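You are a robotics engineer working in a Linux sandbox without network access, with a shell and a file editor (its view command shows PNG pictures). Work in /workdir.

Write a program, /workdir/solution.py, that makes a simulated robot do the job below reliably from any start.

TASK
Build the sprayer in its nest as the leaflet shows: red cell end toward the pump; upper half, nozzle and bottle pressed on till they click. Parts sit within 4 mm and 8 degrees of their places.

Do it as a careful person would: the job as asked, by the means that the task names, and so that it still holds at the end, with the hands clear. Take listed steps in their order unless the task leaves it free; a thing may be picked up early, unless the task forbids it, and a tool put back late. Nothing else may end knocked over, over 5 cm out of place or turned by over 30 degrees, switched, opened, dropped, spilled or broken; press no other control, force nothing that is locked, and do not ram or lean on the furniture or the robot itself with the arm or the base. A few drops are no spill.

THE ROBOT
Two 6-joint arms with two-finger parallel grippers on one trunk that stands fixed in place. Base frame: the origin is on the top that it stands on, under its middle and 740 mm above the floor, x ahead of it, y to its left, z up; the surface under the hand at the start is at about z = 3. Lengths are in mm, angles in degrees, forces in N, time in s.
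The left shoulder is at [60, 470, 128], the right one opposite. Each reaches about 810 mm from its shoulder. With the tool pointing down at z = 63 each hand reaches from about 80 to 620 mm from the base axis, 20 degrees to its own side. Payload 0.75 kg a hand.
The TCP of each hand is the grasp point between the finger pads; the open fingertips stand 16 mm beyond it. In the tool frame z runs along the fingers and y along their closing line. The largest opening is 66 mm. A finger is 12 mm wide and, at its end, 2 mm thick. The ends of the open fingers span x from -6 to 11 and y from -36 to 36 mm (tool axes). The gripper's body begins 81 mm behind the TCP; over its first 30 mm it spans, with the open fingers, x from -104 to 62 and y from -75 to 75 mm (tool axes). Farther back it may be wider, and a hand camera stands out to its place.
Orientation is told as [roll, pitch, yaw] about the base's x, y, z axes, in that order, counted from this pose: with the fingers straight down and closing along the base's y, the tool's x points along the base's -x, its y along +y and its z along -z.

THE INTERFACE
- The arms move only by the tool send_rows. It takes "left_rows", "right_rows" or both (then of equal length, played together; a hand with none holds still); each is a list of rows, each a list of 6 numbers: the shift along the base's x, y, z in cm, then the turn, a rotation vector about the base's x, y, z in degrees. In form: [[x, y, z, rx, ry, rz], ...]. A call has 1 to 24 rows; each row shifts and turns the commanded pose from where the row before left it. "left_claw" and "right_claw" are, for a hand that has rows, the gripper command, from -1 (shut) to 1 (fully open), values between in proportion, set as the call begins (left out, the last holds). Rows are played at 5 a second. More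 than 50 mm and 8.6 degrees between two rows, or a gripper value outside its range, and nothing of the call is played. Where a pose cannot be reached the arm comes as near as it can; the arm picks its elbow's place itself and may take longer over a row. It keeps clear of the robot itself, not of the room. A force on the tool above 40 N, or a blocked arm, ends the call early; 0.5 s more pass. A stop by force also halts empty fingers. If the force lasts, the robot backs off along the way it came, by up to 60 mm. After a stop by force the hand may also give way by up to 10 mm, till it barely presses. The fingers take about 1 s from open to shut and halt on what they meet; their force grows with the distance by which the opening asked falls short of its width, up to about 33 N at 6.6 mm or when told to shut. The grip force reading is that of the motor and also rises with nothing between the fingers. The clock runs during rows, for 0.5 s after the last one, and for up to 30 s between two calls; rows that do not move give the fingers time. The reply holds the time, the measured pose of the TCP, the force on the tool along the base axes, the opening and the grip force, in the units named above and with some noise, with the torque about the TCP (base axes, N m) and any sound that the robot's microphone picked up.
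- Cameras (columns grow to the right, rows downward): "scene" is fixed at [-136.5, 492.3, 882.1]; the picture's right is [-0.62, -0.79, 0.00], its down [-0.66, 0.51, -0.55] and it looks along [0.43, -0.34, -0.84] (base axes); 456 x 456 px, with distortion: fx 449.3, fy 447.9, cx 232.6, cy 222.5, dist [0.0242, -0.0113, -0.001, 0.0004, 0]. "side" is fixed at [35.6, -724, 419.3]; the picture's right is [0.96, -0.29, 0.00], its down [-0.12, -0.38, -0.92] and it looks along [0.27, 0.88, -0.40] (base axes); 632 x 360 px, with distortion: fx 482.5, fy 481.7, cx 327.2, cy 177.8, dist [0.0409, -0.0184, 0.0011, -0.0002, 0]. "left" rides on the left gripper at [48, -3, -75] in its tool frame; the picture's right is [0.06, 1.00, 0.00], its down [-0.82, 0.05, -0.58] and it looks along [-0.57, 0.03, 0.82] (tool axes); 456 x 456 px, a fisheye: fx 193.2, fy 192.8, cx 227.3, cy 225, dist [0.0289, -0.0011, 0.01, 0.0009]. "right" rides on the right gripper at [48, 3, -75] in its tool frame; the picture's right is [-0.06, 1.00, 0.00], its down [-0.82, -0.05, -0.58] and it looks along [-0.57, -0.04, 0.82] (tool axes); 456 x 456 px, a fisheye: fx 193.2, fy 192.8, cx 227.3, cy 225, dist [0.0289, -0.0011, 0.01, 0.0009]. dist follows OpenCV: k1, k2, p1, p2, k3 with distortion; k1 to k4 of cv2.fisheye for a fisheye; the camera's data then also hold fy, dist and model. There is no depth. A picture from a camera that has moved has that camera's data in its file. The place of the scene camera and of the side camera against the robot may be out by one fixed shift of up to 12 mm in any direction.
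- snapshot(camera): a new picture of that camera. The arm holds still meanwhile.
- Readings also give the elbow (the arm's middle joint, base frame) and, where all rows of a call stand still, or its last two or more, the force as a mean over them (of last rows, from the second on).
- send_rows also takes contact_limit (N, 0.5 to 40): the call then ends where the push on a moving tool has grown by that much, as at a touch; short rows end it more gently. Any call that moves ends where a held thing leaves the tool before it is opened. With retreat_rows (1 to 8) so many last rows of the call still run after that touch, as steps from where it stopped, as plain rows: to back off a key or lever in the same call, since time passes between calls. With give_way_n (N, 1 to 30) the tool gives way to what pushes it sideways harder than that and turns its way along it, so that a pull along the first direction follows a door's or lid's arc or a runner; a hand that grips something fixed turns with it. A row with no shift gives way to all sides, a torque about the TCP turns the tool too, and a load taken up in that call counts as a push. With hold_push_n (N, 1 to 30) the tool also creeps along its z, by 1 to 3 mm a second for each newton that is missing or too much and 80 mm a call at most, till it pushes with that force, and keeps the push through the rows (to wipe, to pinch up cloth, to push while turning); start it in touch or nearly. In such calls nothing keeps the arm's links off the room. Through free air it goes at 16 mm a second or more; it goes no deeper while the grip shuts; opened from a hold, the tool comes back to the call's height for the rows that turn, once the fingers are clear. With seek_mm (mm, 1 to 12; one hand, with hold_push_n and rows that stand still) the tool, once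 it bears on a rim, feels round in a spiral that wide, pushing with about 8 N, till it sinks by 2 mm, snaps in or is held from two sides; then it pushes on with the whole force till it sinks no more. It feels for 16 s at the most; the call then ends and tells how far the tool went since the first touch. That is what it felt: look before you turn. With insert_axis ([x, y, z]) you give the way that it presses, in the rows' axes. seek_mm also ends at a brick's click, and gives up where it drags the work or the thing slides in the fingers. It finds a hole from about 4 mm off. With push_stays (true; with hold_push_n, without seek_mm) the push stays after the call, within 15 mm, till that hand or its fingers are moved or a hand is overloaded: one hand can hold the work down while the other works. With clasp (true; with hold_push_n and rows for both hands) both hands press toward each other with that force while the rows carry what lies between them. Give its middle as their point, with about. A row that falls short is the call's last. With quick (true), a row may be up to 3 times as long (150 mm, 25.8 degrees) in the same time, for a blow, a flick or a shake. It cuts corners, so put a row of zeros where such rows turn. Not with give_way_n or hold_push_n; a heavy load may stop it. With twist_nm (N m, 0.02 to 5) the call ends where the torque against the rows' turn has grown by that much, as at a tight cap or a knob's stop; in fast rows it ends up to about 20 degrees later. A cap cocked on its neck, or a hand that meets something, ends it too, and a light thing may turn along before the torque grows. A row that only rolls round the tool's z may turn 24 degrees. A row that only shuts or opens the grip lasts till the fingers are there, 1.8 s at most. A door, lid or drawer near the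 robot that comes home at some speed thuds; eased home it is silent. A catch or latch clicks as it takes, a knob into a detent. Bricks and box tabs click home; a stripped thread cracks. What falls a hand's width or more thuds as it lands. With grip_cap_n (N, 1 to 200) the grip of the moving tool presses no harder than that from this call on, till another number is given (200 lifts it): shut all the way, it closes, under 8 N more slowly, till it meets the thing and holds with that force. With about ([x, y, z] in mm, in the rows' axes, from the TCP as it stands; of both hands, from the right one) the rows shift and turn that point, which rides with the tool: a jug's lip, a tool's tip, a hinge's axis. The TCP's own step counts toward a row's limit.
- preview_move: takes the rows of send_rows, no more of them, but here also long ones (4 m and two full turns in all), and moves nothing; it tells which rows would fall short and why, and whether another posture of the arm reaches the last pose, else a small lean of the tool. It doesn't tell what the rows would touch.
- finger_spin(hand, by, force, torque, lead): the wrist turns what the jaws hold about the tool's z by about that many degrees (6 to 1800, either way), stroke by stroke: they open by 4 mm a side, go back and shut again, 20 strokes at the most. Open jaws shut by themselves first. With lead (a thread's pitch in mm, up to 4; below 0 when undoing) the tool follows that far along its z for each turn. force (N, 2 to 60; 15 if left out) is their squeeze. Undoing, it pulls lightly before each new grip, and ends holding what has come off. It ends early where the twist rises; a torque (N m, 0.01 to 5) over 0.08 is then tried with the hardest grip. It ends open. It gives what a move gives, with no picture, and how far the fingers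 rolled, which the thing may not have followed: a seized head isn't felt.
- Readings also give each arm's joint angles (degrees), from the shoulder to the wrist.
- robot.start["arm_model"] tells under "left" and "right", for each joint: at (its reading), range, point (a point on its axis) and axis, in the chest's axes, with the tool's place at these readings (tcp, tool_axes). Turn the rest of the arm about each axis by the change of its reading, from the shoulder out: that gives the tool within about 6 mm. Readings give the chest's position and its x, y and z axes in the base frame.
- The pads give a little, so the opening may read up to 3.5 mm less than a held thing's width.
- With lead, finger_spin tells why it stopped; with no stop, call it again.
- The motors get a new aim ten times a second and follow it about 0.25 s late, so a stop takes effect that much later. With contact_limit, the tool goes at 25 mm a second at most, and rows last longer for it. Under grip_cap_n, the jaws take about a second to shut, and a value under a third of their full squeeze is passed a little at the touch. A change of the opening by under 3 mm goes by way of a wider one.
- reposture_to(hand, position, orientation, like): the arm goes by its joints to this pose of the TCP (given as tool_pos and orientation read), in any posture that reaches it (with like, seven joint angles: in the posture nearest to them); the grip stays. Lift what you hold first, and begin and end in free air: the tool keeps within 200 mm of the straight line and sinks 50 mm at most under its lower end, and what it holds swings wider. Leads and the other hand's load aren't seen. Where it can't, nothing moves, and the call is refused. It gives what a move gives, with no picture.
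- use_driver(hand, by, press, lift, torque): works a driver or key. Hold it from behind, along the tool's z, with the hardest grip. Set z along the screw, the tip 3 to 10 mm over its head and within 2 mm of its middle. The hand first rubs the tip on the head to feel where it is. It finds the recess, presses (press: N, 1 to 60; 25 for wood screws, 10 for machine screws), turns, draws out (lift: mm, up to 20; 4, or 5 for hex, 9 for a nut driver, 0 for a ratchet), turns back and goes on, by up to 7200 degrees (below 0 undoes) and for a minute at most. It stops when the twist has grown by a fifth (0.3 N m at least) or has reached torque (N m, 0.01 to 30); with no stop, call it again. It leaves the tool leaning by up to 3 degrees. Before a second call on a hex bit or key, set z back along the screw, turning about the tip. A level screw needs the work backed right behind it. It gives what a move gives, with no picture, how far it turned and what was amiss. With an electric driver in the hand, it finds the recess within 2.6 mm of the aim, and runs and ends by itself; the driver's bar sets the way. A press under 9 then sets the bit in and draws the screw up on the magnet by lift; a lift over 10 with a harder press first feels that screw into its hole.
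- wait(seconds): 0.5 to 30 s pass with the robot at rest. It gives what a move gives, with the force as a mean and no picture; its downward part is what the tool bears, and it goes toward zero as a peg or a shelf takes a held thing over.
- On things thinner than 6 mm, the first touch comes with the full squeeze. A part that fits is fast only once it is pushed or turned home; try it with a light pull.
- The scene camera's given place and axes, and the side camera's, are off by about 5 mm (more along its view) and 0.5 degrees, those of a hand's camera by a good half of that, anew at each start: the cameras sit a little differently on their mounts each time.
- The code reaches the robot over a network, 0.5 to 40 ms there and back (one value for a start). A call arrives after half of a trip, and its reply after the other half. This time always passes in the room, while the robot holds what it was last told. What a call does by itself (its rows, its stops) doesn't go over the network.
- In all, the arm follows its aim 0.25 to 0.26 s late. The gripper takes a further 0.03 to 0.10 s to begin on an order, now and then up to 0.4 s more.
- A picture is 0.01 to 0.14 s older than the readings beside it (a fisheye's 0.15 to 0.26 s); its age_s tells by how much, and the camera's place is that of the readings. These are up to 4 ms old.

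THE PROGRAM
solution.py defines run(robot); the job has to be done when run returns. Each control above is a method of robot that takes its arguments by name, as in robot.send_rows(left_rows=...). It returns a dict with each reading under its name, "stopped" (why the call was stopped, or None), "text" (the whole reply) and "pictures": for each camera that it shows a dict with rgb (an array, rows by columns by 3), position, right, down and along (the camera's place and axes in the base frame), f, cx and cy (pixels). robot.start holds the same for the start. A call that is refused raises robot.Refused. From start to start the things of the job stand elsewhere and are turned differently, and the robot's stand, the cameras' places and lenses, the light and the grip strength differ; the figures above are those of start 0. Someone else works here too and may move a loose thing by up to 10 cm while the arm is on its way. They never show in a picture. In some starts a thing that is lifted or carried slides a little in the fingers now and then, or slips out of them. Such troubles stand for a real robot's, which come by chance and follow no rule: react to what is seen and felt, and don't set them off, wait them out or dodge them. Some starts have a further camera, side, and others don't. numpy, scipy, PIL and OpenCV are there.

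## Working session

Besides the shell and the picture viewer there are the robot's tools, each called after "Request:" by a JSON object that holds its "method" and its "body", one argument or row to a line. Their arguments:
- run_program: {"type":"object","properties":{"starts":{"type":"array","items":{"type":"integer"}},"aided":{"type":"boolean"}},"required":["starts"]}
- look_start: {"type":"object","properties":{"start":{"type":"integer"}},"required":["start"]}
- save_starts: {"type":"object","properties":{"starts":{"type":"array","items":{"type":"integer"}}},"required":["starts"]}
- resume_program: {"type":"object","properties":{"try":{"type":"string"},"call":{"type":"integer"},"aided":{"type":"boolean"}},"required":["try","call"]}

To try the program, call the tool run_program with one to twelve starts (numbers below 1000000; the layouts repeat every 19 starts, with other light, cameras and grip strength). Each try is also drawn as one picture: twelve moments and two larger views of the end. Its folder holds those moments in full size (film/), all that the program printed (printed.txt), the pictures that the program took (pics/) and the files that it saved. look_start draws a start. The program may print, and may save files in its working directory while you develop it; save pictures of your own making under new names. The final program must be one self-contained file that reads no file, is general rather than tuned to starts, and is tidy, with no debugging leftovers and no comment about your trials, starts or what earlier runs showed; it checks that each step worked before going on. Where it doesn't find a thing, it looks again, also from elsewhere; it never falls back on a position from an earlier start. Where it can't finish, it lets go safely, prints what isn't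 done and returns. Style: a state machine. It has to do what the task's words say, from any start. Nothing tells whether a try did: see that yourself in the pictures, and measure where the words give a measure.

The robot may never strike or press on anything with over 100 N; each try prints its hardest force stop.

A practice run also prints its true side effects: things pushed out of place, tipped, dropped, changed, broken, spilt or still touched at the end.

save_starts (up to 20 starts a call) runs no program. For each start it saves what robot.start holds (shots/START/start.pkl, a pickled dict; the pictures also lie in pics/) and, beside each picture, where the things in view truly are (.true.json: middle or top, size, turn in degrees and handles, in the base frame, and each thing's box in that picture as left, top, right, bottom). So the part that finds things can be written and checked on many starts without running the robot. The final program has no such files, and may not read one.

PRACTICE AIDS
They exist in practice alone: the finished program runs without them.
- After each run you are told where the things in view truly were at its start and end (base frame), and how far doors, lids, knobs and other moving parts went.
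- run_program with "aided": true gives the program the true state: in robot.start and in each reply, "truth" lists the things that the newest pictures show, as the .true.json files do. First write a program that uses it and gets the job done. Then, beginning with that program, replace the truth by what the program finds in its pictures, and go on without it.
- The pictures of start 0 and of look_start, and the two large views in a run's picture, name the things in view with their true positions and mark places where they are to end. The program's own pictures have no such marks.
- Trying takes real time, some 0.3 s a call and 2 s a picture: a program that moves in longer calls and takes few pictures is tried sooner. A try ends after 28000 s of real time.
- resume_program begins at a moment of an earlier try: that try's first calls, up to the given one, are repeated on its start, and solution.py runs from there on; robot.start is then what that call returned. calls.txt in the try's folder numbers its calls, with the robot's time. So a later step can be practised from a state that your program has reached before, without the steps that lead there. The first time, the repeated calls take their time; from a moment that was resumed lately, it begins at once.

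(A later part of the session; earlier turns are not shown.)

```bash
cd /workdir && cat src/a_*.py src/b_*.py src/c_*.py
```

```text
import math

import cv2
import numpy as np
from scipy.spatial import ConvexHull
from scipy.spatial.transform import Rotation

RAD = math.pi / 180
DOWN = np.diag([-1.0, 1.0, -1.0, 1.0])


# ---------------------------------------------------------------- geometry (mm, degrees)

def frame(place=(0, 0, 0), turn=(0, 0, 0)):
    """A pose from a place and a rotation vector."""
    pose = np.eye(4)
    pose[:3, :3] = cv2.Rodrigues(np.asarray(turn, float) * RAD)[0]
    pose[:3, 3] = place
    return pose


def spin(x=0.0, y=0.0, z=0.0):
    return frame(turn=(x, y, z))


def inv(pose):
    back = np.eye(4)
    back[:3, :3] = pose[:3, :3].T
    back[:3, 3] = -pose[:3, :3].T @ pose[:3, 3]
    return back


def carry(pose, points):
    return np.asarray(points, float) @ pose[:3, :3].T + pose[:3, 3]


def gap(to, start):
    """Shift and rotation vector, in the base axes, that lead from one pose to another."""
    turn = Rotation.from_matrix(to[:3, :3] @ start[:3, :3].T).as_rotvec() / RAD
    return np.r_[to[:3, 3] - start[:3, 3], turn]


def moved(pose, step):
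    """The pose shifted and, given six numbers, also turned about itself, in the base axes."""
    new = pose.copy()
    new[:3, 3] += step[:3]
    if len(step) > 3:
        new[:3, :3] = frame(turn=step[3:])[:3, :3] @ pose[:3, :3]
    return new


def raised(pose, height):
    return moved(pose, (0, 0, height))


def norm(vectors):
    return np.linalg.norm(vectors, axis=-1)


def unit(vectors):
    return vectors / np.maximum(norm(vectors), 1e-9)[..., None]


def heading(pose):
    return math.atan2(pose[1, 0], pose[0, 0]) / RAD


def box(x0, x1, y0, y1, z0, z1):
    return np.array([[x, y, z] for x in (x0, x1) for y in (y0, y1) for z in (z0, z1)], float)


def lathe(axis, *rings, centre=(0, 0, 0)):
    """A round body about the x (0) or y (1) axis, from (station, radius) pairs."""
    angle = np.arange(24) * 15 * RAD
    points = np.vstack([np.c_[np.full(24, at), r * np.cos(angle), r * np.sin(angle)] for at, r in rings])
    return (points[:, [1, 0, 2]] if axis else points) + centre


class Shape:
    """A body made of convex solids, each with the tint that sets it off from its background."""

    def __init__(self, *solids):
        self.solids, self.tints = solids, np.array([tint for tint, _ in solids])
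        self.points = np.vstack([points for _, points in solids])
        planes, edges, first, count = [], [], [0], 0
        for number, (_, points) in enumerate(solids):
            hull = ConvexHull(points)
            _, kept, face = np.unique(hull.equations.round(5), axis=0, return_index=True, return_inverse=True)
            face = face.ravel() + first[-1]
            for i, (corners, beside) in enumerate(zip(hull.simplices + count, hull.neighbors)):
                edges += [(corners[k - 1], corners[k - 2], face[i], face[j], number)
                          for k, j in enumerate(beside) if face[i] < face[j]]
            planes.append(hull.equations[kept])
            first.append(first[-1] + len(kept))
            count += len(points)
        self.planes, self.edges, self.first = np.vstack(planes), np.array(edges), first[:-1]

    def outline(self, eye, spacing):
        """Points spread over the solids' outlines as seen from the eye, their outward directions and solids."""
        facing = self.planes[:, :3] @ eye + self.planes[:, 3] > 0
        edges = self.edges[(facing[self.edges[:, 2]] != facing[self.edges[:, 3]]) & (self.tints[self.edges[:, 4]] != '')]
        a, b = self.points[edges[:, 0]], self.points[edges[:, 1]]
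        length = norm(unit(b - eye) - unit(a - eye))
        reach = np.r_[0, np.cumsum(length)]
        along = np.arange(spacing / 2, reach[-1], spacing)
        i = np.searchsorted(reach, along) - 1
        share = (along - reach[i]) / length[i]
        points = a[i] + (b[i] - a[i]) * share[:, None]
        out = unit(np.cross(b[i] - a[i], points - eye))
        bulge = self.planes[edges[i, 2], :3] + self.planes[edges[i, 3], :3]
        return points, out * np.sign((out * bulge).sum(1))[:, None], edges[i, 4]

    def pierced(self, eye, points, margin=0.0):
        """Where the ray to each point enters each solid, as a share of its length; inf where it misses."""
        rate = (points - eye) @ self.planes[:, :3].T
        at = (margin - self.planes[:, 3] - self.planes[:, :3] @ eye) / np.where(np.abs(rate) < 1e-9, 1e-9, rate)
        enter = np.maximum.reduceat(np.where(rate <= -1e-9, at, 0), self.first, axis=1)
        leave = np.minimum.reduceat(np.where(rate > -1e-9, at, np.inf), self.first, axis=1)
        return np.where(enter < leave, enter, np.inf)

    def from_above(self, pose, count=90):
        """The outline of the body in this pose as it shows from straight above: points, outward directions, tints."""
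        eye = carry(inv(pose), pose[:3, 3] + [0, 0, 3000])
        points, out, solids = self.outline(eye, np.ptp(self.points, axis=0).max() / 3000 / 40)
        tints, depth = self.tints[solids], self.pierced(eye, points + out)
        shows = np.flatnonzero(~(((tints[:, None] == self.tints) & np.isfinite(depth)) | (depth < 1)).any(1))
        shows = shows[np.linspace(0, len(shows) - 1, min(count, len(shows))).astype(int)]
        return carry(pose, points[shows]), out[shows] @ pose[:3, :3].T, tints[shows]


# ---------------------------------------------------------------- shapes of the things, in their own frames

def finger_shape(opening):
    """Both fingers in the tool frame: a wedge at the end of each, and an envelope of the rest."""
    tip = [[-1.7, 0.1, 15.4], [7.7, 0.1, 15.4], [-1.7, 2.6, 15.4], [7.7, 2.6, 15.4],
           [-20, 5.2, -35], [15, 5.2, -35], [-20, 24.3, -35], [17.8, 24.3, -35]]
    root = [[-9, 7.5, 0], [10.6, 7.5, 0], [-21, 4, -33], [-32, 4, -70], [25, 4, -70], [-32, 42, -70], [25, 42, -70],
            [18, 28, -33]]
    return Shape(*[(tint, (np.array(points) + [0, opening / 2, 0]) * [1, side, 1]) for side in (-1, 1)
                   for tint, points in (('dark', tip), ('', root), ('', box(-30, 19, 22, 90, -80, -35)))])


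def slab(length, width, height, centre=(0, 0, 0)):
    """A grey plate; the skirt leaves out its lower edges, which lie in shade."""
    x, y = length / 2, width / 2
    return [('grey', box(-x, x, -y, y, 0, height) + centre), ('', box(-x - 2, x + 2, -y - 2, y + 2, 0, 1) + centre)]


def post(x, y, angle):
    """One of the nest's chamfered posts, by the middle of its inner face and the way that it stands off."""
    profile = [(0, 8), (7.1, 8), (7.1, 25.8), (3, 25.8), (0, 22.8)]
    return 'dark', carry(frame((x, y, 0), (0, 0, angle)), [[out, side, z] for out, z in profile for side in (-5.6, 5.6)])


def oval(angles, width, height, power):
    """Points (x, z) on a rounded oval."""
    wave = np.c_[np.cos(angles * RAD), np.sin(angles * RAD)]
    return np.sign(wave) * np.abs(wave) ** (2 / power) * [width, height]


def trough(outer, inner, y0, y1):
    """A thin wall between two (x, z) curves, drawn out along y, as convex strips."""
    return [np.array([[x, y, z] for x, z in np.r_[outer[i:i + 2], inner[i:i + 2]] for y in (y0, y1)])
            for i in range(len(outer) - 1)]


def housing(side, depth, power, profile, *extras):
    """A housing half, below (-1) or above (1) the parting plane: barrel along y, handle toward -x."""
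    angles = np.linspace(0, 180, 11)
    solids = trough(oval(angles, 31, depth, power), oval(angles, 28.5, depth - 2.5, power), -99.8, 99.8)
    angles = np.linspace(0, 180, 7)
    solids += [carry(frame((0, -58.2, 0), (0, 0, 90)), strip)
               for strip in trough(oval(angles, 14, 14, 2), oval(angles, 13, 13, 2), 26, 34.5)]
    outer = np.array([(-30, 88.8), (-85.5, 92.4), (-143.6, 96.4), (-149.4, 95), (-149.8, 31.4), (-145, 20.2),
                      (-136.4, 11.6), (-123.4, 8.1), (-75, 5.1), (-30, 2.2)])
    inner = np.array([(-30, 53), (-61.4, 56.4), (-121, 59.2), (-131.5, 55.5), (-135.2, 39.5), (-131.1, 30.4),
                      (-124, 24), (-110.8, 22), (-75, 20.4), (-30, 18.6)])
    across = unit(outer - inner)
    for i in range(len(outer) - 1):
        solids.append(np.array([[*point, z] for inset, z in profile for k in (i, i + 1)
                                for point in (outer[k] - inset * across[k], inner[k] + inset * across[k])]))
    solids.append(np.array([[x, y, z] for inset, z in profile for x in (-30, inset - 43) for y in (10, 70)]))
    for y, fillet in ((54, -6), (19.2, 7.4)):
        solids.append(np.array([[*point, z] for point in ((-43, y), (-43 - abs(fillet), y), (-43, y + fillet))
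                                for _, z in profile[:2]]))
    return Shape(*[('shell', solid * [1, 1, side]) for solid in solids + list(extras)])


def end_plate(half_thickness):
    rim = oval(np.arange(28) * 360 / 28, 28.1, 16.8, 2.46)
    return 'white', np.array([[x, y, z] for x, z in rim for y in (-half_thickness, half_thickness)])


NEST_AND_TRAY = Shape(*slab(220.4, 240.2, 8), *slab(269.1, 179.3, 6, (20, -245.6, 0)),
                      ('dark', box(-85.6, 8, 64.4, 88, 8, 13.4)), ('dark', box(-66.4, 7.7, 9.3, 15.9, 8, 13.4)),
                      post(90.6, 89.3, 0), post(90.4, -82.1, 0), post(25.8, -86.2, 180),
                      post(-5.9, 2.3, -90), post(-79.9, 98.2, 90), post(-93.2, 59.9, 180))
LOWER = housing(-1, 17.9, 2.5, [(-0.2, 0), (0.1, 1), (5, 13.5)], box(29, 32.6, -11.7, 79.6, 0, 3.4))
UPPER = housing(1, 18.9, 2.74, [(0.2, 0), (0.4, 10.7), (1.5, 12.6)])
CLOSED = Shape(*LOWER.solids, *[(tint, points + [0, 0, 0.8]) for tint, points in UPPER.solids])
CELL = Shape(('cell', lathe(0, (-24.3, 7), (24.3, 7))))
PUMP = Shape(('any', lathe(0, (-30, 11.4), (-29, 12.2), (1, 12.2))), ('white', lathe(0, (1, 12.5), (28.5, 12.5), (29.5, 11.5))),
             ('dark', lathe(0, (20, 12.6), (22, 12.6))))
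COLLAR = Shape(('white', lathe(0, (-11.3, 12.2), (11.3, 12.2))), ('white', lathe(0, (-11.3, 13.2), (-8.3, 13.2))),
               ('white', lathe(0, (8.3, 13.2), (11.3, 13.2))))
MUZZLE = Shape(end_plate(2.4), ('white', lathe(1, (-2.4, 3.9), (-9.7, 3.9), (-10.7, 2.9))))
PANEL = Shape(end_plate(3.0))
NOZZLE = Shape(('blue', lathe(1, (10, 8.45), (-6.7, 8.45), (-9.8, 5.6), (-10.1, 1.5))))
BOTTLE = Shape(('pale', lathe(0, (-54.5, 16), (-51, 18), (18.8, 18), (30.4, 9.4))),
               ('pale', lathe(0, (30.4, 9.4), (52.3, 9.4), (53.8, 8.2))))


# ---------------------------------------------------------------- pictures and what they tell

class View:
    """One picture of a hand's fisheye camera."""

    def __init__(self, picture):
        self.rgb = cv2.GaussianBlur(picture['rgb'].astype(np.float32), (0, 0), 0.5)
        self.focal = np.array([picture['f'], picture['fy']])
        self.centre = np.array([picture['cx'], picture['cy']])
        self.dist = np.array(picture['dist'])
        u, _, v = np.linalg.svd(np.array([picture['right'], picture['down'], picture['along']]).T)
        self.told = frame(picture['position'])
        self.told[:3, :3] = u @ v
        self.pose = self.told
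        red, green, blue = cv2.split(self.rgb + 8)
        cool = 2 * (blue - red) / (blue + red)
        self.tints = {'dark': -np.log(red + green + blue + 70), 'white': blue / 128, 'shell': blue / 128,
                      'grey': cool, 'blue': cool, 'pale': blue / 128 + 3 * cool, 'cream': red / 128 - 2 * cool,
                      'cell': (red + blue - 2 * green) / 250, 'any': cv2.merge([green / 128, cool * 2])}

    def pixels(self, points):
        local = carry(inv(self.pose), points)
        off = np.maximum(norm(local[..., :2]), 1e-9)
        angle = np.arctan2(off, local[..., 2])
        bent = angle * np.polyval(np.r_[self.dist[::-1], 1], angle ** 2)
        return self.centre + self.focal * local[..., :2] * (bent / off)[..., None]

    def covers(self, pixels):
        """Whether pixels lie in the lens's circle and above the gripper's body."""
        return (norm(pixels - self.centre) < 1.1 * self.focal[0]) & (pixels[..., 1] < self.centre[1] + 0.6 * self.focal[1])

    def edges(self, pixels, normals, tints, span):
        """How far along each normal the nearest clear fall of its tint lies; nan where there is none."""
        steps = np.arange(-span - 1, span + 1.01, 0.5)
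        found = np.full(len(pixels), np.nan)
        for tint in set(tints):
            i = np.flatnonzero(tints == tint)
            line = pixels[i, None] + normals[i, None] * steps[None, :, None]
            side = normals[i, None, ::-1] * [1, -1]
            level = sum(cv2.remap(self.tints[tint], (line + k * side).astype(np.float32), None, cv2.INTER_LINEAR)
                        for k in (-1, 0, 1)) / 3
            fall = level[:, :-2] - level[:, 2:]
            fall = (norm(fall) if tint == 'any' else fall) * self.covers(line[:, 1:-1])
            peak = (fall[:, 1:-1] >= fall[:, :-2]) & (fall[:, 1:-1] >= fall[:, 2:])
            merit = np.where(peak, fall[:, 1:-1], 0) * np.exp(-0.5 * (steps[2:-2] / (0.8 * span)) ** 2)
            row, j = np.arange(len(i)), merit.argmax(1)
            a, b, c = fall[row, j], fall[row, j + 1], fall[row, j + 2]
            fine = np.clip(0.5 * (a - c) / np.minimum(a - 2 * b + c, -1e-9), -0.5, 0.5)
            found[i] = np.where(merit[row, j] > 0.04, steps[j + 2] + 0.5 * fine, np.nan)
        return found

    def sample(self, tint, points, blocked):
        """A tint at rows of points in space; nan where the picture does not show them."""
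        pixels = self.pixels(points).astype(np.float32)
        shows = self.covers(pixels) & ~blocked(points.reshape(-1, 3)).reshape(points.shape[:2])
        return np.where(shows, cv2.remap(self.tints[tint], pixels, None, cv2.INTER_LINEAR), np.nan)

    def slopes(self, tint, ground):
        """For sixteen headings, how clearly a tint falls that way at each point of a level grid."""
        pixels = self.pixels(ground).astype(np.float32)
        headings = np.arange(16) * math.pi / 8
        fall = np.zeros((16, *ground.shape[:2]), np.float32)
        for plane in cv2.split(self.tints[tint]):
            plane = cv2.GaussianBlur(plane, (0, 0), 0.8)
            steep = np.hypot(*[cv2.Sobel(plane, -1, *order) for order in ((1, 0), (0, 1))]) / 8
            steep, level = [cv2.remap(image, pixels, None, cv2.INTER_LINEAR) for image in (steep, plane)]
            bearing = np.arctan2(-cv2.Sobel(level, -1, 1, 0), -cv2.Sobel(level, -1, 0, 1))
            agree = np.cos(bearing - headings[:, None, None].astype(np.float32))
            agree = np.abs(agree) if tint == 'any' else np.maximum(agree, 0)
            fall = np.maximum(fall, agree ** 8 * np.clip(steep / 0.04 - 0.2, 0, 1))
        return np.array([cv2.dilate(image, np.ones((3, 3))) for image in fall * self.covers(pixels)])

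    def spot(self, shape, rest, blocked, turns=None, count=6):
        """The poses, with their merits, at which the outline of a body lying like `rest` best matches the picture."""
        points, out, tints = shape.from_above(rest)
        middle = points.mean(0)
        radius = norm(points[:, :2] - middle[:2]).max()
        step = float(np.clip(radius / 22, 1.2, 3))
        cells = int(min(1.25 * self.pose[2, 3] + radius / 2, 200 * step) / step)
        x, y = np.meshgrid(*[self.pose[axis, 3] + np.arange(-cells, cells + 1) * step for axis in (0, 1)], indexing='ij')
        ground = np.dstack([x, y, 0 * x + middle[2]])
        coarse = ground[::4, ::4]
        hidden = blocked(coarse.reshape(-1, 3)).reshape(coarse.shape[:2]) | ~self.covers(self.pixels(coarse))
        hidden = np.kron(hidden, np.ones((4, 4), bool))[:len(x), :len(x)]
        pad = int(radius / step) + 2
        falls = {tint: np.pad(np.where(hidden, np.float32(0.2), self.slopes(tint, ground)), ((0, 0), (pad, pad), (pad, pad)),
                              constant_values=0.2) for tint in set(tints)}
        best, turned = np.zeros(x.shape, np.float32), np.zeros(x.shape)
        for turn in np.arange(*(turns or (0, 360)), min(2 * step / radius / RAD, 8)):
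            swing = spin(z=turn)
            offsets = (carry(swing, points - middle)[:, :2] / step).round().astype(int) + pad
            sectors = ((np.arctan2(out[:, 1], out[:, 0]) / RAD + turn) / 22.5).round().astype(int) % 16
            merit = np.zeros(x.shape, np.float32)
            for (i, j), sector, tint in zip(offsets, sectors, tints):
                merit += falls[tint][sector, i:i + len(x), j:j + len(x)]
            turned[merit > best], best = turn, np.maximum(merit, best)
        found = []
        for _ in range(count):
            i, j = np.unravel_index(cv2.GaussianBlur(best, (0, 0), 0.6).argmax(), best.shape)
            found.append((float(best[i, j]) / len(points), frame(ground[i, j], (0, 0, turned[i, j])) @ frame(-middle) @ rest))
            best[norm(ground - ground[i, j]) < 0.4 * radius] = 0
        return found


def support(normals):
    """How firmly edge points with these normals pin an outline down, both ways across the picture."""
    return math.sqrt(np.linalg.det(normals.T @ normals + 0.01 * len(normals) * np.eye(2)))


class Thing:
    """A body with its believed pose: in the base frame, or in the tool frame of the arm that holds it."""

    def __init__(self, name, shape, world):
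        self.name, self.shape = name, shape
        self.own, self.holder, self.known = np.eye(4), None, False
        self.freedom, self.bed, self.least = np.ones(6), None, 0.0
        self.slot = world.enlist(np.ones(6))

    @property
    def pose(self):
        return self.holder.pose() @ self.own if self.holder else self.own

    def state(self):
        return self.own

    def restore(self, state, change):
        self.own = state @ frame(change[:3], change[3:])


class World:
    """One Kalman filter over the poses of all things and the errors of both arms' readings."""

    def __init__(self):
        self.cov = np.zeros((0, 0))
        self.things, self.arms, self.clicks = [], [], 0

    def enlist(self, doubt):
        start = len(self.cov)
        self.cov = np.pad(self.cov, (0, len(doubt)))
        slot = np.arange(start, len(self.cov))
        self.cov[slot, slot] = np.square(doubt)
        return slot

    def add(self, name, shape):
        self.things.append(Thing(name, shape, self))
        return self.things[-1]

    def suppose(self, thing, pose, doubt, holder=None):
        """Believe a new pose, with this doubt along and about the thing's own axes."""
        thing.own, thing.holder, thing.known = pose, holder, True
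        self.cov[thing.slot] = self.cov[:, thing.slot] = 0
        self.loosen(thing, doubt)

    def loosen(self, thing, doubt):
        self.cov[thing.slot, thing.slot] += np.square(doubt * thing.freedom)

    def hinge(self, thing, angle, doubt):
        """Believe that a held thing has swung between the pads by about this angle, and may have slid along them."""
        pad, axis = thing.holder.grip.point, thing.own[1, :3]
        thing.own = thing.own @ frame(pad, axis * angle) @ frame(-pad)
        slides = np.c_[thing.own[[0, 2], :3], np.zeros((2, 3))] / 2
        ways = np.vstack([slides, np.r_[np.cross(pad, axis) * RAD, axis]]) * thing.freedom * doubt
        self.cov[np.ix_(thing.slot, thing.slot)] += ways.T @ ways

    def outline(self, view, thing, poses):
        """The points of a thing's outline that should show as edges, with their outward directions and tints.

        Also gives what share of the whole outline they are.
        """
        eye, pose = view.pose[:3, 3], poses[thing]
        size = np.ptp(thing.shape.points, axis=0).max() / norm(carry(pose, thing.shape.points.mean(0)) - eye)
        points, out, solids = thing.shape.outline(carry(inv(pose), eye), np.clip(size / 25, 0.008, 0.03))
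        points, out, tints = carry(pose, points), out @ pose[:3, :3].T, thing.shape.tints[solids]
        probes, cues = points + out * 0.006 * norm(points - eye)[:, None], tints.astype(object)
        if thing.holder:
            cues[tints == 'white'] = 'any'

        def shown(other, among):
            back, margin = inv(poses[other]), 1.2 if other is not thing and other.holder else 0.0
            depth = other.shape.pierced(carry(back, eye), carry(back, probes[among]), margin)
            alike = (tints[among, None] == other.shape.tints) & np.isfinite(depth)
            on_grey = np.isfinite(depth.min(1)) & (other.shape.tints[depth.argmin(1)] == 'grey')
            cues[among[on_grey & (tints[among] == 'shell')]] = 'cream'
            return among[~(alike | (depth < 1)).any(1)]
        whole = shown(thing, np.arange(len(points)))
        shows = whole[view.covers(view.pixels(points[whole]))]
        for other in poses:
            if other is not thing and other is not thing.bed:
                shows = shown(other, shows)
        return (points[shows], out[shows], cues[shows]), len(shows) / max(len(whole), 1)

    def equations(self, view, arm, thing, sample, span, hint=None):
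        """Misfits of a thing's outline in pixels, and how they change with each of the filter's unknowns."""
        points, out, tints = sample
        pixels = view.pixels(points)
        slope = np.stack([view.pixels(points + 0.1 * axis) - pixels for axis in np.eye(3)], 1) / 0.1
        run = np.einsum('ni,nij->nj', np.cross(out, unit(points - view.pose[:3, 3])), slope)
        normals = unit(run[:, ::-1] * [1, -1])
        normals *= np.sign(np.einsum('ni,nij,nj->n', out, slope, normals))[:, None]
        if hint is None:
            misfit = view.edges(pixels, normals, tints, span)
        else:
            misfit = ((view.pixels(carry(view.pose @ hint @ inv(thing.pose), points)) - pixels) * normals).sum(1)
        pull = np.einsum('nij,nj->ni', slope, normals)
        rows = np.zeros((len(points), len(self.cov)))
        pose = thing.pose
        rows[:, thing.slot] = np.c_[pull @ pose[:3, :3], np.cross(points - pose[:3, 3], pull) @ pose[:3, :3] * RAD]
        for mover, sign in ((arm, -1), (thing.holder, 1)):
            if mover and thing.holder is not arm:
                rows[:, mover.slot] = sign * np.c_[pull, np.cross(points - mover.pose()[:3, 3], pull) * RAD] @ mover.error_map()
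        view.last = pixels  #DEV
        return misfit, rows, normals

    def fit(self, view, arm, things, hints=None):
        """Fit the things' outlines to a picture. Gives for each the share of its visible outline that was
        found, and the share that is visible. Hints are rough poses in the camera's frame to start from.
        """
        owners = self.things + self.arms
        states = [owner.state() for owner in owners]
        change, size = np.zeros(len(self.cov)), len(self.cov)
        scores, info = {}, np.zeros((size, size))
        spans = {}
        for shrink in (8,) * 2 * bool(hints) + (1, 1, 0.7, 0.5, 0.35, 0.25, 0.15, 0, 0):
            view.pose = arm.pose() @ arm.mount
            poses = {thing: thing.pose for thing in self.things if thing.known}
            info, pull = np.zeros((size, size)), np.zeros(size)
            view.marks = []  #DEV
            for thing in things:
                sample, visible = self.outline(view, thing, poses)
                if len(sample[0]) < 8 or visible < thing.least:
                    scores[thing] = (0.0, 0.0)
                    continue
                if thing not in spans:
                    rows = self.equations(view, arm, thing, sample, 2)[1]
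                    spans[thing] = min(2.5 * np.sqrt(((rows @ self.cov) * rows).sum(1).mean()), 14)
                span = 2 + shrink * spans[thing]
                misfit, rows, normals = self.equations(view, arm, thing, sample, span, hints[thing] if shrink > 1 else None)
                view.marks.append((view.last, misfit))  #DEV
                scores[thing] = (support(normals[np.abs(misfit) < 1]) / support(normals), visible)
                spread, misfit = span / 4, np.nan_to_num(misfit, nan=1e3)
                weight = (1 + (misfit / spread) ** 2) ** -1.5 / min(spread, 4) ** 2 * min(0.3, 30 / len(misfit))
                info += rows.T @ (rows * weight[:, None])
                pull += rows.T @ (weight * misfit)
            change = self.cov @ np.linalg.solve(np.eye(size) + info @ self.cov, pull + info @ change)
            for owner, state in zip(owners, states):
                owner.restore(state, change[owner.slot])
        cov = np.linalg.solve(np.eye(size) + self.cov @ info, self.cov)
        self.cov = (cov + cov.T) / 2
        view.pose = arm.pose() @ arm.mount
        return scores

    def listen(self, reply):
        """Keep count of the latches that are engaged."""
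        heard = str(reply.get('heard'))
        self.clicks += heard.count('snap') - heard.count('pop')
        if reply.get('heard'): dbg('   HEARD', heard, self.clicks)  #DEV

    def memo(self):
        return self.cov.copy(), [owner.state() for owner in self.things + self.arms]

    def recall(self, memo):
        self.cov = memo[0].copy()
        for owner, state in zip(self.things + self.arms, memo[1]):
            owner.restore(state, np.zeros(len(owner.slot)))
```

```bash
cd /workdir && cat src/d_*.py src/e_*.py
```

```text
# ---------------------------------------------------------------- the arms

class Trouble(Exception):
    """A step did not go as it should."""


class Arm:
    """One arm: its kinematics, the errors of its readings, and moves that allow for its joints' friction."""

    JOINTS = [0, 1, 3, 4, 5, 6]
    DRIFT = np.array([1.2, 1.2, 1.2, 0.4, 0.4, 0.4])

    def __init__(self, robot, side, world):
        self.robot, self.side, self.world = robot, side, world
        start, model = robot.start, robot.start['arm_model'][side]
        chest = np.array(start['chest position']).round()
        self.zero = np.array(model['at'])[self.JOINTS]
        self.range = np.array(model['range'])[self.JOINTS]
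        self.pivots = np.array(model['point'])[self.JOINTS] + chest
        self.axes = unit(np.array(model['axis'])[self.JOINTS])
        u, _, v = np.linalg.svd(np.array(model['tool_axes']).T)
        self.rest = frame(np.array(model['tcp']) + chest)
        self.rest[:3, :3] = u @ v
        self.q, self.aim, self.sag = self.zero.copy(), self.zero.copy(), np.zeros(6)
        self.error = np.zeros(12)
        self.slot = world.enlist(np.r_[np.full(6, 1.6), self.DRIFT])
        world.arms.append(self)
        self.fingers = world.add(side + ' fingers', None)
        world.suppose(self.fingers, np.eye(4), (3, 3, 4, 0.2, 0.2, 0.2), self)
        self.opening, self.held, self.grip, self.hold = None, None, None, None
        self.take(start)
        self.told_mount = inv(self.chain(self.q)[0]) @ View(start['pictures'][side]).told
        self.mount = self.told_mount

    @property
    def friction(self):
        """By how many degrees each joint trails its command; the shoulder's friction grows with the reach."""
        reach = norm(self.chain(self.q)[0][:2, 3] - self.pivots[0, :2])
        return np.array([0.15, 0.15 + 0.00135 * reach, 0.31, 0.16, 0.16, 0.15])

    def chain(self, q):
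        """The tool's pose at these joint angles, and its change per degree of each joint."""
        link, pivots, axes = np.eye(4), [], []
        for pivot, axis, angle in zip(self.pivots, self.axes, q - self.zero):
            pivots.append(carry(link, pivot))
            axes.append(link[:3, :3] @ axis)
            joint = frame(turn=axis * angle)
            joint[:3, 3] = pivot - joint[:3, :3] @ pivot
            link = link @ joint
        tool = link @ self.rest
        return tool, np.c_[np.cross(axes, tool[:3, 3] - pivots) * RAD, axes].T

    def solve(self, tool, q):
        """Joint angles near q that give this pose by the readings, or None."""
        weight = np.array([1, 1, 1, 3, 3, 3.0])
        for _ in range(30):
            now, slope = self.chain(q)
            miss, slope = gap(tool, now) * weight, slope * weight[:, None]
            if norm(miss) < 0.005:
                return q
            step = np.linalg.solve(slope.T @ slope + 0.002 * np.eye(6), slope.T @ miss)
            q = q + step * min(1, 25 / np.abs(step).max())
        return None

    def posture(self, tool, margin=0.0):
        """Joint angles, well inside the arm's reach and clear of the stand, that truly put the tool at this pose, or None."""
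        tool = moved(tool, -self.error[6:])
        out, now = tool[:3, 3] - 200 * tool[:3, 2] - self.pivots[1], self.rest[:3, 3] - self.pivots[1]
        if out[0] < 10 and abs(out[1]) > 410 and out[1] * self.pivots[0, 1] < 0:
            return None
        q = self.zero.copy()
        q[0] += (math.atan2(out[1], out[0]) - math.atan2(now[1], now[0])) / RAD * self.axes[0, 2]
        now, slope = self.chain(q)
        q[5] += gap(tool, now)[3:] @ slope[3:, 5]
        q = self.solve(tool, q)
        if q is None:
            return None
        q = (q - self.error[:6] + 180) % 360 - 180
        low = np.maximum(self.range[:, 0] + 3, [-180, -180, 19, -100, 15, -180]) + margin * np.array([1, 1, 3.5, 1, 1, 1])
        high = np.minimum(self.range[:, 1] - 3, [180, 180, 180, 100, 180, 180]) - margin
        return q if (q > low).all() and (q < high).all() else None

    def pose(self, q=None):
        """Where the tool truly is, now or at other readings."""
        return moved(self.chain((self.q if q is None else q) + self.error[:6])[0], self.error[6:])

    def error_map(self):
        return np.c_[self.chain(self.q + self.error[:6])[1], np.eye(6)]

    def state(self):
        return self.error

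    def restore(self, state, change):
        self.error = state + change

    def arrive(self, q):
        """Take a new reading of the posture; what was known of the local error fades with the way gone."""
        way, self.q = gap(self.chain(q)[0], self.chain(self.q)[0]), q
        keep = math.exp(-(norm(way[:3]) + 2 * norm(way[3:])) / 200)
        local, cov = self.slot[6:], self.world.cov
        self.error = self.error * np.repeat([1, keep], 6)
        cov[local] *= keep
        cov[:, local] *= keep
        cov[local, local] += self.DRIFT ** 2 * (1 - keep ** 2)

    def take(self, reply):
        """Take in a reply; the readings of the joints and of the tool's pose make up for each other's rounding."""
        tool = frame(reply[self.side + '_tool_pos'])
        tool[:3, :3] = Rotation.from_euler('xyz', reply[self.side + '_orientation'], degrees=True).as_matrix()
        q = np.array(reply[self.side + '_joint angles'])[self.JOINTS]
        rough, slope = self.chain(q)
        self.arrive(q + np.linalg.solve(slope.T @ slope + 1.5 * np.eye(6), slope.T @ gap(tool @ DOWN, rough)))
        self.force = np.array(reply.get(self.side + '_mean force', reply[self.side + '_wrist_force']))
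        self.world.listen(reply)
        opening = reply[self.side + '_opening']
        if self.opening is None or abs(opening - self.opening) > 0.3:
            self.opening, self.fingers.shape = opening, finger_shape(opening)

    def snap(self):
        reply = self.robot.snapshot(camera=self.side)
        self.world.listen(reply)
        view = View(reply['pictures'][self.side])
        q = self.solve(view.told @ inv(self.told_mount), self.q)
        self.arrive(self.q if q is None else q)
        local = self.slot[6:]
        self.world.cov[local, local] += (self.DRIFT * 0.25) ** 2
        view.pose = self.pose() @ self.mount
        return view

    def sync(self):
        """Make the commanded pose a known one: where the tool is now."""
        tool = self.chain(self.q)[0]
        turn = Rotation.from_matrix((tool @ DOWN)[:3, :3]).as_euler('xyz', degrees=True)
        self.aim = self.q.copy()
        self.take(self.robot.reposture_to(hand=self.side, position=tool[:3, 3].tolist(), orientation=turn.tolist(),
                                          like=np.insert(self.q, 2, 0).tolist()))

    def play(self, aims, still=0, opening=None):
        """Command these joint angles one after the other, then stand still for some rows."""
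        aims = [self.aim] + [q for a, b in zip([self.aim] + aims, aims) for q in self.ramp(a, b)]
        poses = [self.chain(q)[0] for q in aims]
        rows = [(gap(b, a) * [0.1, 0.1, 0.1, 1, 1, 1]).tolist() for a, b in zip(poses, poses[1:])] + [[0.0] * 6] * still
        claw = {} if opening is None else {self.side + '_claw': float(np.clip(opening / 33 - 1, -1, 1))}
        for first in range(0, len(rows), 24):
            reply = self.robot.send_rows(**{self.side + '_rows': rows[first:first + 24]}, **claw)
            self.take(reply)
            if reply['stopped'] or 'out of reach' in reply['text']:
                dbg('CUT', self.side, reply['stopped'], [l for l in reply['text'].split('\n') if 'reach' in l])  #DEV
                self.sync()
                if not reply['stopped']:
                    self.play([aims[max(np.argmin(norm(np.array(aims) - self.q)) - 2, 0)]], 2)
                raise Trouble('the %s arm was stopped: %s' % (self.side, reply['stopped'] or 'out of reach'))
        self.aim = aims[-1]

    def line(self, start, goal, stride=35.0):
        """Joint angles on the way from one posture to another, with the tool on a straight line."""
        first = self.chain(start)[0]
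        way = self.chain(goal)[0][:3, 3] - first[:3, 3]
        count = math.ceil(max(norm(way) / stride, np.abs(goal - start).max() / (stride / 5), 1))
        path = []
        for share in np.arange(1, count + 1) / count:
            q = start + (goal - start) * share
            tool = self.chain(q)[0]
            tool[:3, 3] = first[:3, 3] + way * share
            straight = self.solve(tool, q)
            path.append(q if straight is None else straight)
        return path

    def follow(self, path, still=0, learn=0.6, opening=None):
        """Lead the joints along a path, each one ahead by its friction; learn their sag from what is left."""
        aims, slack, friction = [], self.aim - self.q - self.sag, self.friction
        for before, q in zip([self.q] + path, path):
            slack = np.where(np.abs(q - before) > 0.02, friction * np.sign(q - before), slack)
            aims.append(q + self.sag + slack)
        self.play(aims, still, opening)
        self.sag = self.sag + learn * np.clip(path[-1] - self.q, -2, 2)

    def ramp(self, start, end):
        """Joint aims from one to another, in steps that fit in a row."""
        way = gap(self.chain(end)[0], self.chain(start)[0])
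        count = math.ceil(max(norm(way[:3]) / 46, norm(way[3:]) / 8, 1))
        return [start + (end - start) * share for share in np.arange(1, count + 1) / count]

    def trim(self, tool, weight):
        """One small move toward a pose, made with those joints alone that are worth breaking loose."""
        slope = self.error_map()[:, :6] * weight[:, None]
        miss = gap(tool, self.pose()) * weight
        best = None
        for choice in range(1, 64):
            loose = (choice >> np.arange(6)) & 1 > 0
            step = np.zeros(6)
            step[loose] = np.linalg.lstsq(slope[:, loose], miss, rcond=None)[0]
            cost = np.sum((miss - slope @ step) ** 2) + np.sum((0.1 * slope[:, loose]) ** 2)
            if best is None or cost < best[0]:
                best = cost, loose, step
        _, loose, step = best
        goal = self.q + step
        self.play([np.where(loose, goal + self.sag + self.friction * np.sign(step), self.aim)], 1)
        self.sag = self.sag + 0.35 * np.clip(goal - self.q, -0.8, 0.8) * loose

    def settle(self, tool, within, weight=(1, 1, 0.3, 0.4, 0.4, 0.4), tries=10):
        """Trim until the tool is this near to a pose, or bears on something."""
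        weight = np.array(weight)
        for i in range(tries):
            if norm(gap(tool, self.pose()) * weight) < within * (1 + i / tries) or self.force[2] > 12:
                break
            self.trim(tool, weight)
        dbg('   settle', i, gap(tool, self.pose()).round(1))  #DEV

    def go(self, tool, stride=35.0, still=0, **options):
        goal = self.posture(tool)
        if goal is None:
            raise Trouble('a pose is out of the %s arm\'s reach' % self.side)
        self.follow(self.line(self.q, goal, stride), still, **options)

    def sweep(self, height):
        """The step that lifts the tool by this much along the arc about the shoulder."""
        arc = self.error_map()[:, 1]
        return arc / arc[2] * height

    def touch_down(self, depth, force):
        """Lower the tool by the shoulder alone, so that no other joint strays, till it bears with this force."""
        start, idle = self.pose()[2, 3], self.force[2]
        aim = self.aim.copy()
        aim[1] = max(aim[1], self.q[1] + self.sag[1] + 0.35)
        while start - self.pose()[2, 3] < depth:
            before, aim = self.pose()[2, 3], aim + [0, 0.27, 0, 0, 0, 0]
            self.play([aim], 2)
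            lag = (aim - self.q - self.sag)[1] - self.friction[1]
            if before - self.pose()[2, 3] < 0.4 and (self.force[2] - max(idle, 1) > force and lag > 0.1 or lag > 0.15 * force):
                break
        dbg('   touch', round(start - self.pose()[2, 3], 1), 'F', round(idle, 1), self.force[2], 'lag', (aim - self.q - self.sag)[1].round(1))  #DEV

    def ease(self, still=1, opening=None):
        """Stop pressing."""
        slack = np.clip(self.aim - self.q - self.sag, -0.6 * self.friction, 0.6 * self.friction)
        self.play([self.q + self.sag + slack], still, opening)


# ---------------------------------------------------------------- the parts, their grips and their places

class Grip:
    """Where the pads meet a part, in its own frame. With yaw 0 they close along its y; the hand may lean about that."""

    LEANS = (0, 10, -10, 20, -20, 30, -30, 38, -38, 45, -45)

    def __init__(self, point, width, yaw=0.0, bite=4.0, room=9.0, cost=0.0, leans=LEANS, flips=(0, 180)):
        self.point, self.width, self.yaw, self.bite, self.room = np.array(point), width, yaw, bite, room
        self.cost, self.leans, self.flips = cost, leans, flips

    def tools(self):
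        """Each pose of the tool that makes this grip, with how awkward it is."""
        for flip in self.flips:
            for lean in self.leans:
                yield (frame(self.point, (0, 0, self.yaw)) @ spin(y=lean) @ spin(z=flip) @ DOWN
                       @ frame((-3, 0, self.bite - 15.4)), self.cost + abs(lean) / 10)


def handle_grips(height):
    grips = [Grip((x, 9.5 - 0.05 * x, height), 15, -3, room=10, cost=0.5 + abs(x + 84) / 30) for x in (-84, -108)]
    grips += [Grip((x, 70.6 - 0.056 * x, height), 35, -3.2, room=9, cost=abs(x + 66) / 30) for x in (-66, -88, -110)]
    return grips + [Grip((-142.3, 40, height), 14.5, 90, room=10, cost=3.5)]


def crest(view, pose, blocked, tint, stations, radius):
    """A tint along some lines on the side of a round body that faces the camera."""
    eye = carry(inv(pose), view.pose[:3, 3])
    angles = math.atan2(eye[2], eye[1]) + np.arange(-42, 43, 14) * RAD
    points = [[[x, radius * math.cos(angle), radius * math.sin(angle)] for x in stations] for angle in angles]
    return view.sample(tint, carry(pose, points), blocked)


def red_end(view, pose, blocked):
    level = np.median(crest(view, pose, blocked, 'blue', (-19, -8, 3, 18, 21), 7), 0)
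    return (level[:3].min() - level[3:].max()) / 0.5


def black_ring(view, pose, blocked):
    """A narrow dark ring on an even white head, behind an even motor."""
    x = np.arange(-24, 28, 0.5)
    level = np.log(crest(view, pose, blocked, 'white', x, 12.5) + 0.05)
    motor, head, ring, cap = [level[:, among] for among in (x < -4, (x > 5) & (x < 17), abs(x - 21) < 2.5, x > 23)]
    uneven = np.abs(motor[:, 8:] + motor[:, :-8] - 2 * motor[:, 4:-4]).max() + head.std(1).max()
    return np.median(np.minimum(head.mean(1), cap.max(1)) - ring.min(1)) / (0.16 + 3 * uneven)


def roughness(view, pose, blocked, height):
    lines = [[[x, y, height] for y in np.arange(-90, 45, 3.0)] for x in (-14, -7, 0, 7, 14)]
    steps = np.abs(np.diff(np.log(view.sample('white', carry(pose, lines), blocked) + 0.05)))
    steps = steps[np.isfinite(steps)]
    return np.percentile(steps, 60) if len(steps) > 60 else np.nan


def ribs(view, pose, blocked):
    return roughness(view, pose, blocked, -8) / 0.022


def smooth_back(view, pose, blocked):
    return 0.022 / (roughness(view, pose, blocked, 17) + 1e-3)


class Part:
    """What is known of a part beforehand.

    seat: its pose in the lower half's frame; free: how far back from there it is clear of everything;
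    drop: how far above it is let go; entry: the way it is pushed on; stock: its pose on the tray, in the nest's frame;
    ledge: a shift from its seat to level ground beside its groove, and how much higher it stands there;
    rest: how it lies on a level surface; axis: the axis that it is round about;
    mark: a test, passed above 1, that tells it and its direction from what has the same outline.
    """

    def __init__(self, name, shape, seat, grips, free, rest, drop=0.0, entry=None, stock=None, ledge=None, axis=None,
                 mark=None):
        self.name, self.shape, self.seat, self.grips, self.free, self.rest = name, shape, seat, grips, free, rest
        self.drop, self.entry, self.stock, self.ledge, self.axis, self.mark = drop, entry, stock, ledge, axis, mark


def lying(height, *turn):
    return frame((0, 0, height), turn or (0, 0, 0))


def rod_grips(width, bite, shift):
    return [Grip((x, 0, 0), width, bite=bite, room=room, cost=abs(x) / shift + (9 - room) / 5)
            for x in (0, shift, -shift) for room in (9, 4)]


HOUSING_IN_NEST = frame((58.2, -0.2, 27.5))
PARTS = {part.name: part for part in [
    Part('lower half', LOWER, frame(), handle_grips(-6.5), 20, lying(20.5, 0, -2.45, 0), mark=ribs),
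    Part('cell', CELL, frame((-98.8, 80.3, -5)), rod_grips(14.3, 3.5, 9), 12, lying(7.2), drop=7, axis=0, mark=red_end),
    Part('pump', PUMP, frame((0, 12, 0), (0, 0, -90)), rod_grips(24, 4, 12), 13, lying(12), drop=5, axis=0,
         mark=black_ring),
    Part('collar', COLLAR, frame((-26.7, -57.9, 0)), [Grip((0, 0, 7), 22.6, 90, room=6)], 10, lying(13.2), axis=0,
         stock=frame((-55, -241.7, 20)), ledge=((4.5, 0, 0), 2.6)),
    Part('muzzle plate', MUZZLE, frame((0, -95, 0)), [Grip((0, 0, 11), 4.9, bite=4.5, room=7)], 10, lying(17),
         stock=frame((109.8, -277.7, 23.3)), ledge=((0, 4.5, 0), 1.85)),
    Part('switch panel', PANEL, frame((0, 94.5, 0)), [Grip((0, 0, 11), 6, bite=4.5, room=7)], 10, lying(17),
         stock=frame((109.9, -204.3, 23.3)), ledge=((0, 15, 0), -2.7)),
    Part('upper half', UPPER, frame(), handle_grips(7), 12, lying(0), mark=smooth_back),
    Part('nozzle', NOZZLE, frame((0, -107.5, 0)), [Grip((0, -1, 0), 17.5, 90, bite=1.2, room=7, leans=(-17,), flips=(180,))],
         19, lying(8.5), entry=np.array([0, 1, 0]), axis=1, stock=frame((48.9, -307.5, 15.3))),
    Part('bottle', BOTTLE, frame((-73, -57.9, 0)), [Grip((-5, 0, 0), 36, bite=6)], 23, lying(18),
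         entry=np.array([1, 0, 0]), axis=0, stock=frame((-46.1, -302.8, 24.3))),
]}
PRESS_POINTS = [(-38, 38, 13.4), (0, -55, 19.6), (0, 70, 19.6), (-110, 78, 13.4), (-5, 10, 19.6)]
BODY = [(x, side * y) for x, y in ((62, 35), (25, 75), (0, 25), (-30, 75), (-67, 57), (-104, 40)) for side in (-1, 0, 1)]
HAND = np.vstack([[(x, y, z) for x, y in BODY for z in (-81, -111)], box(-40, 40, -40, 40, -220, -220)])
```

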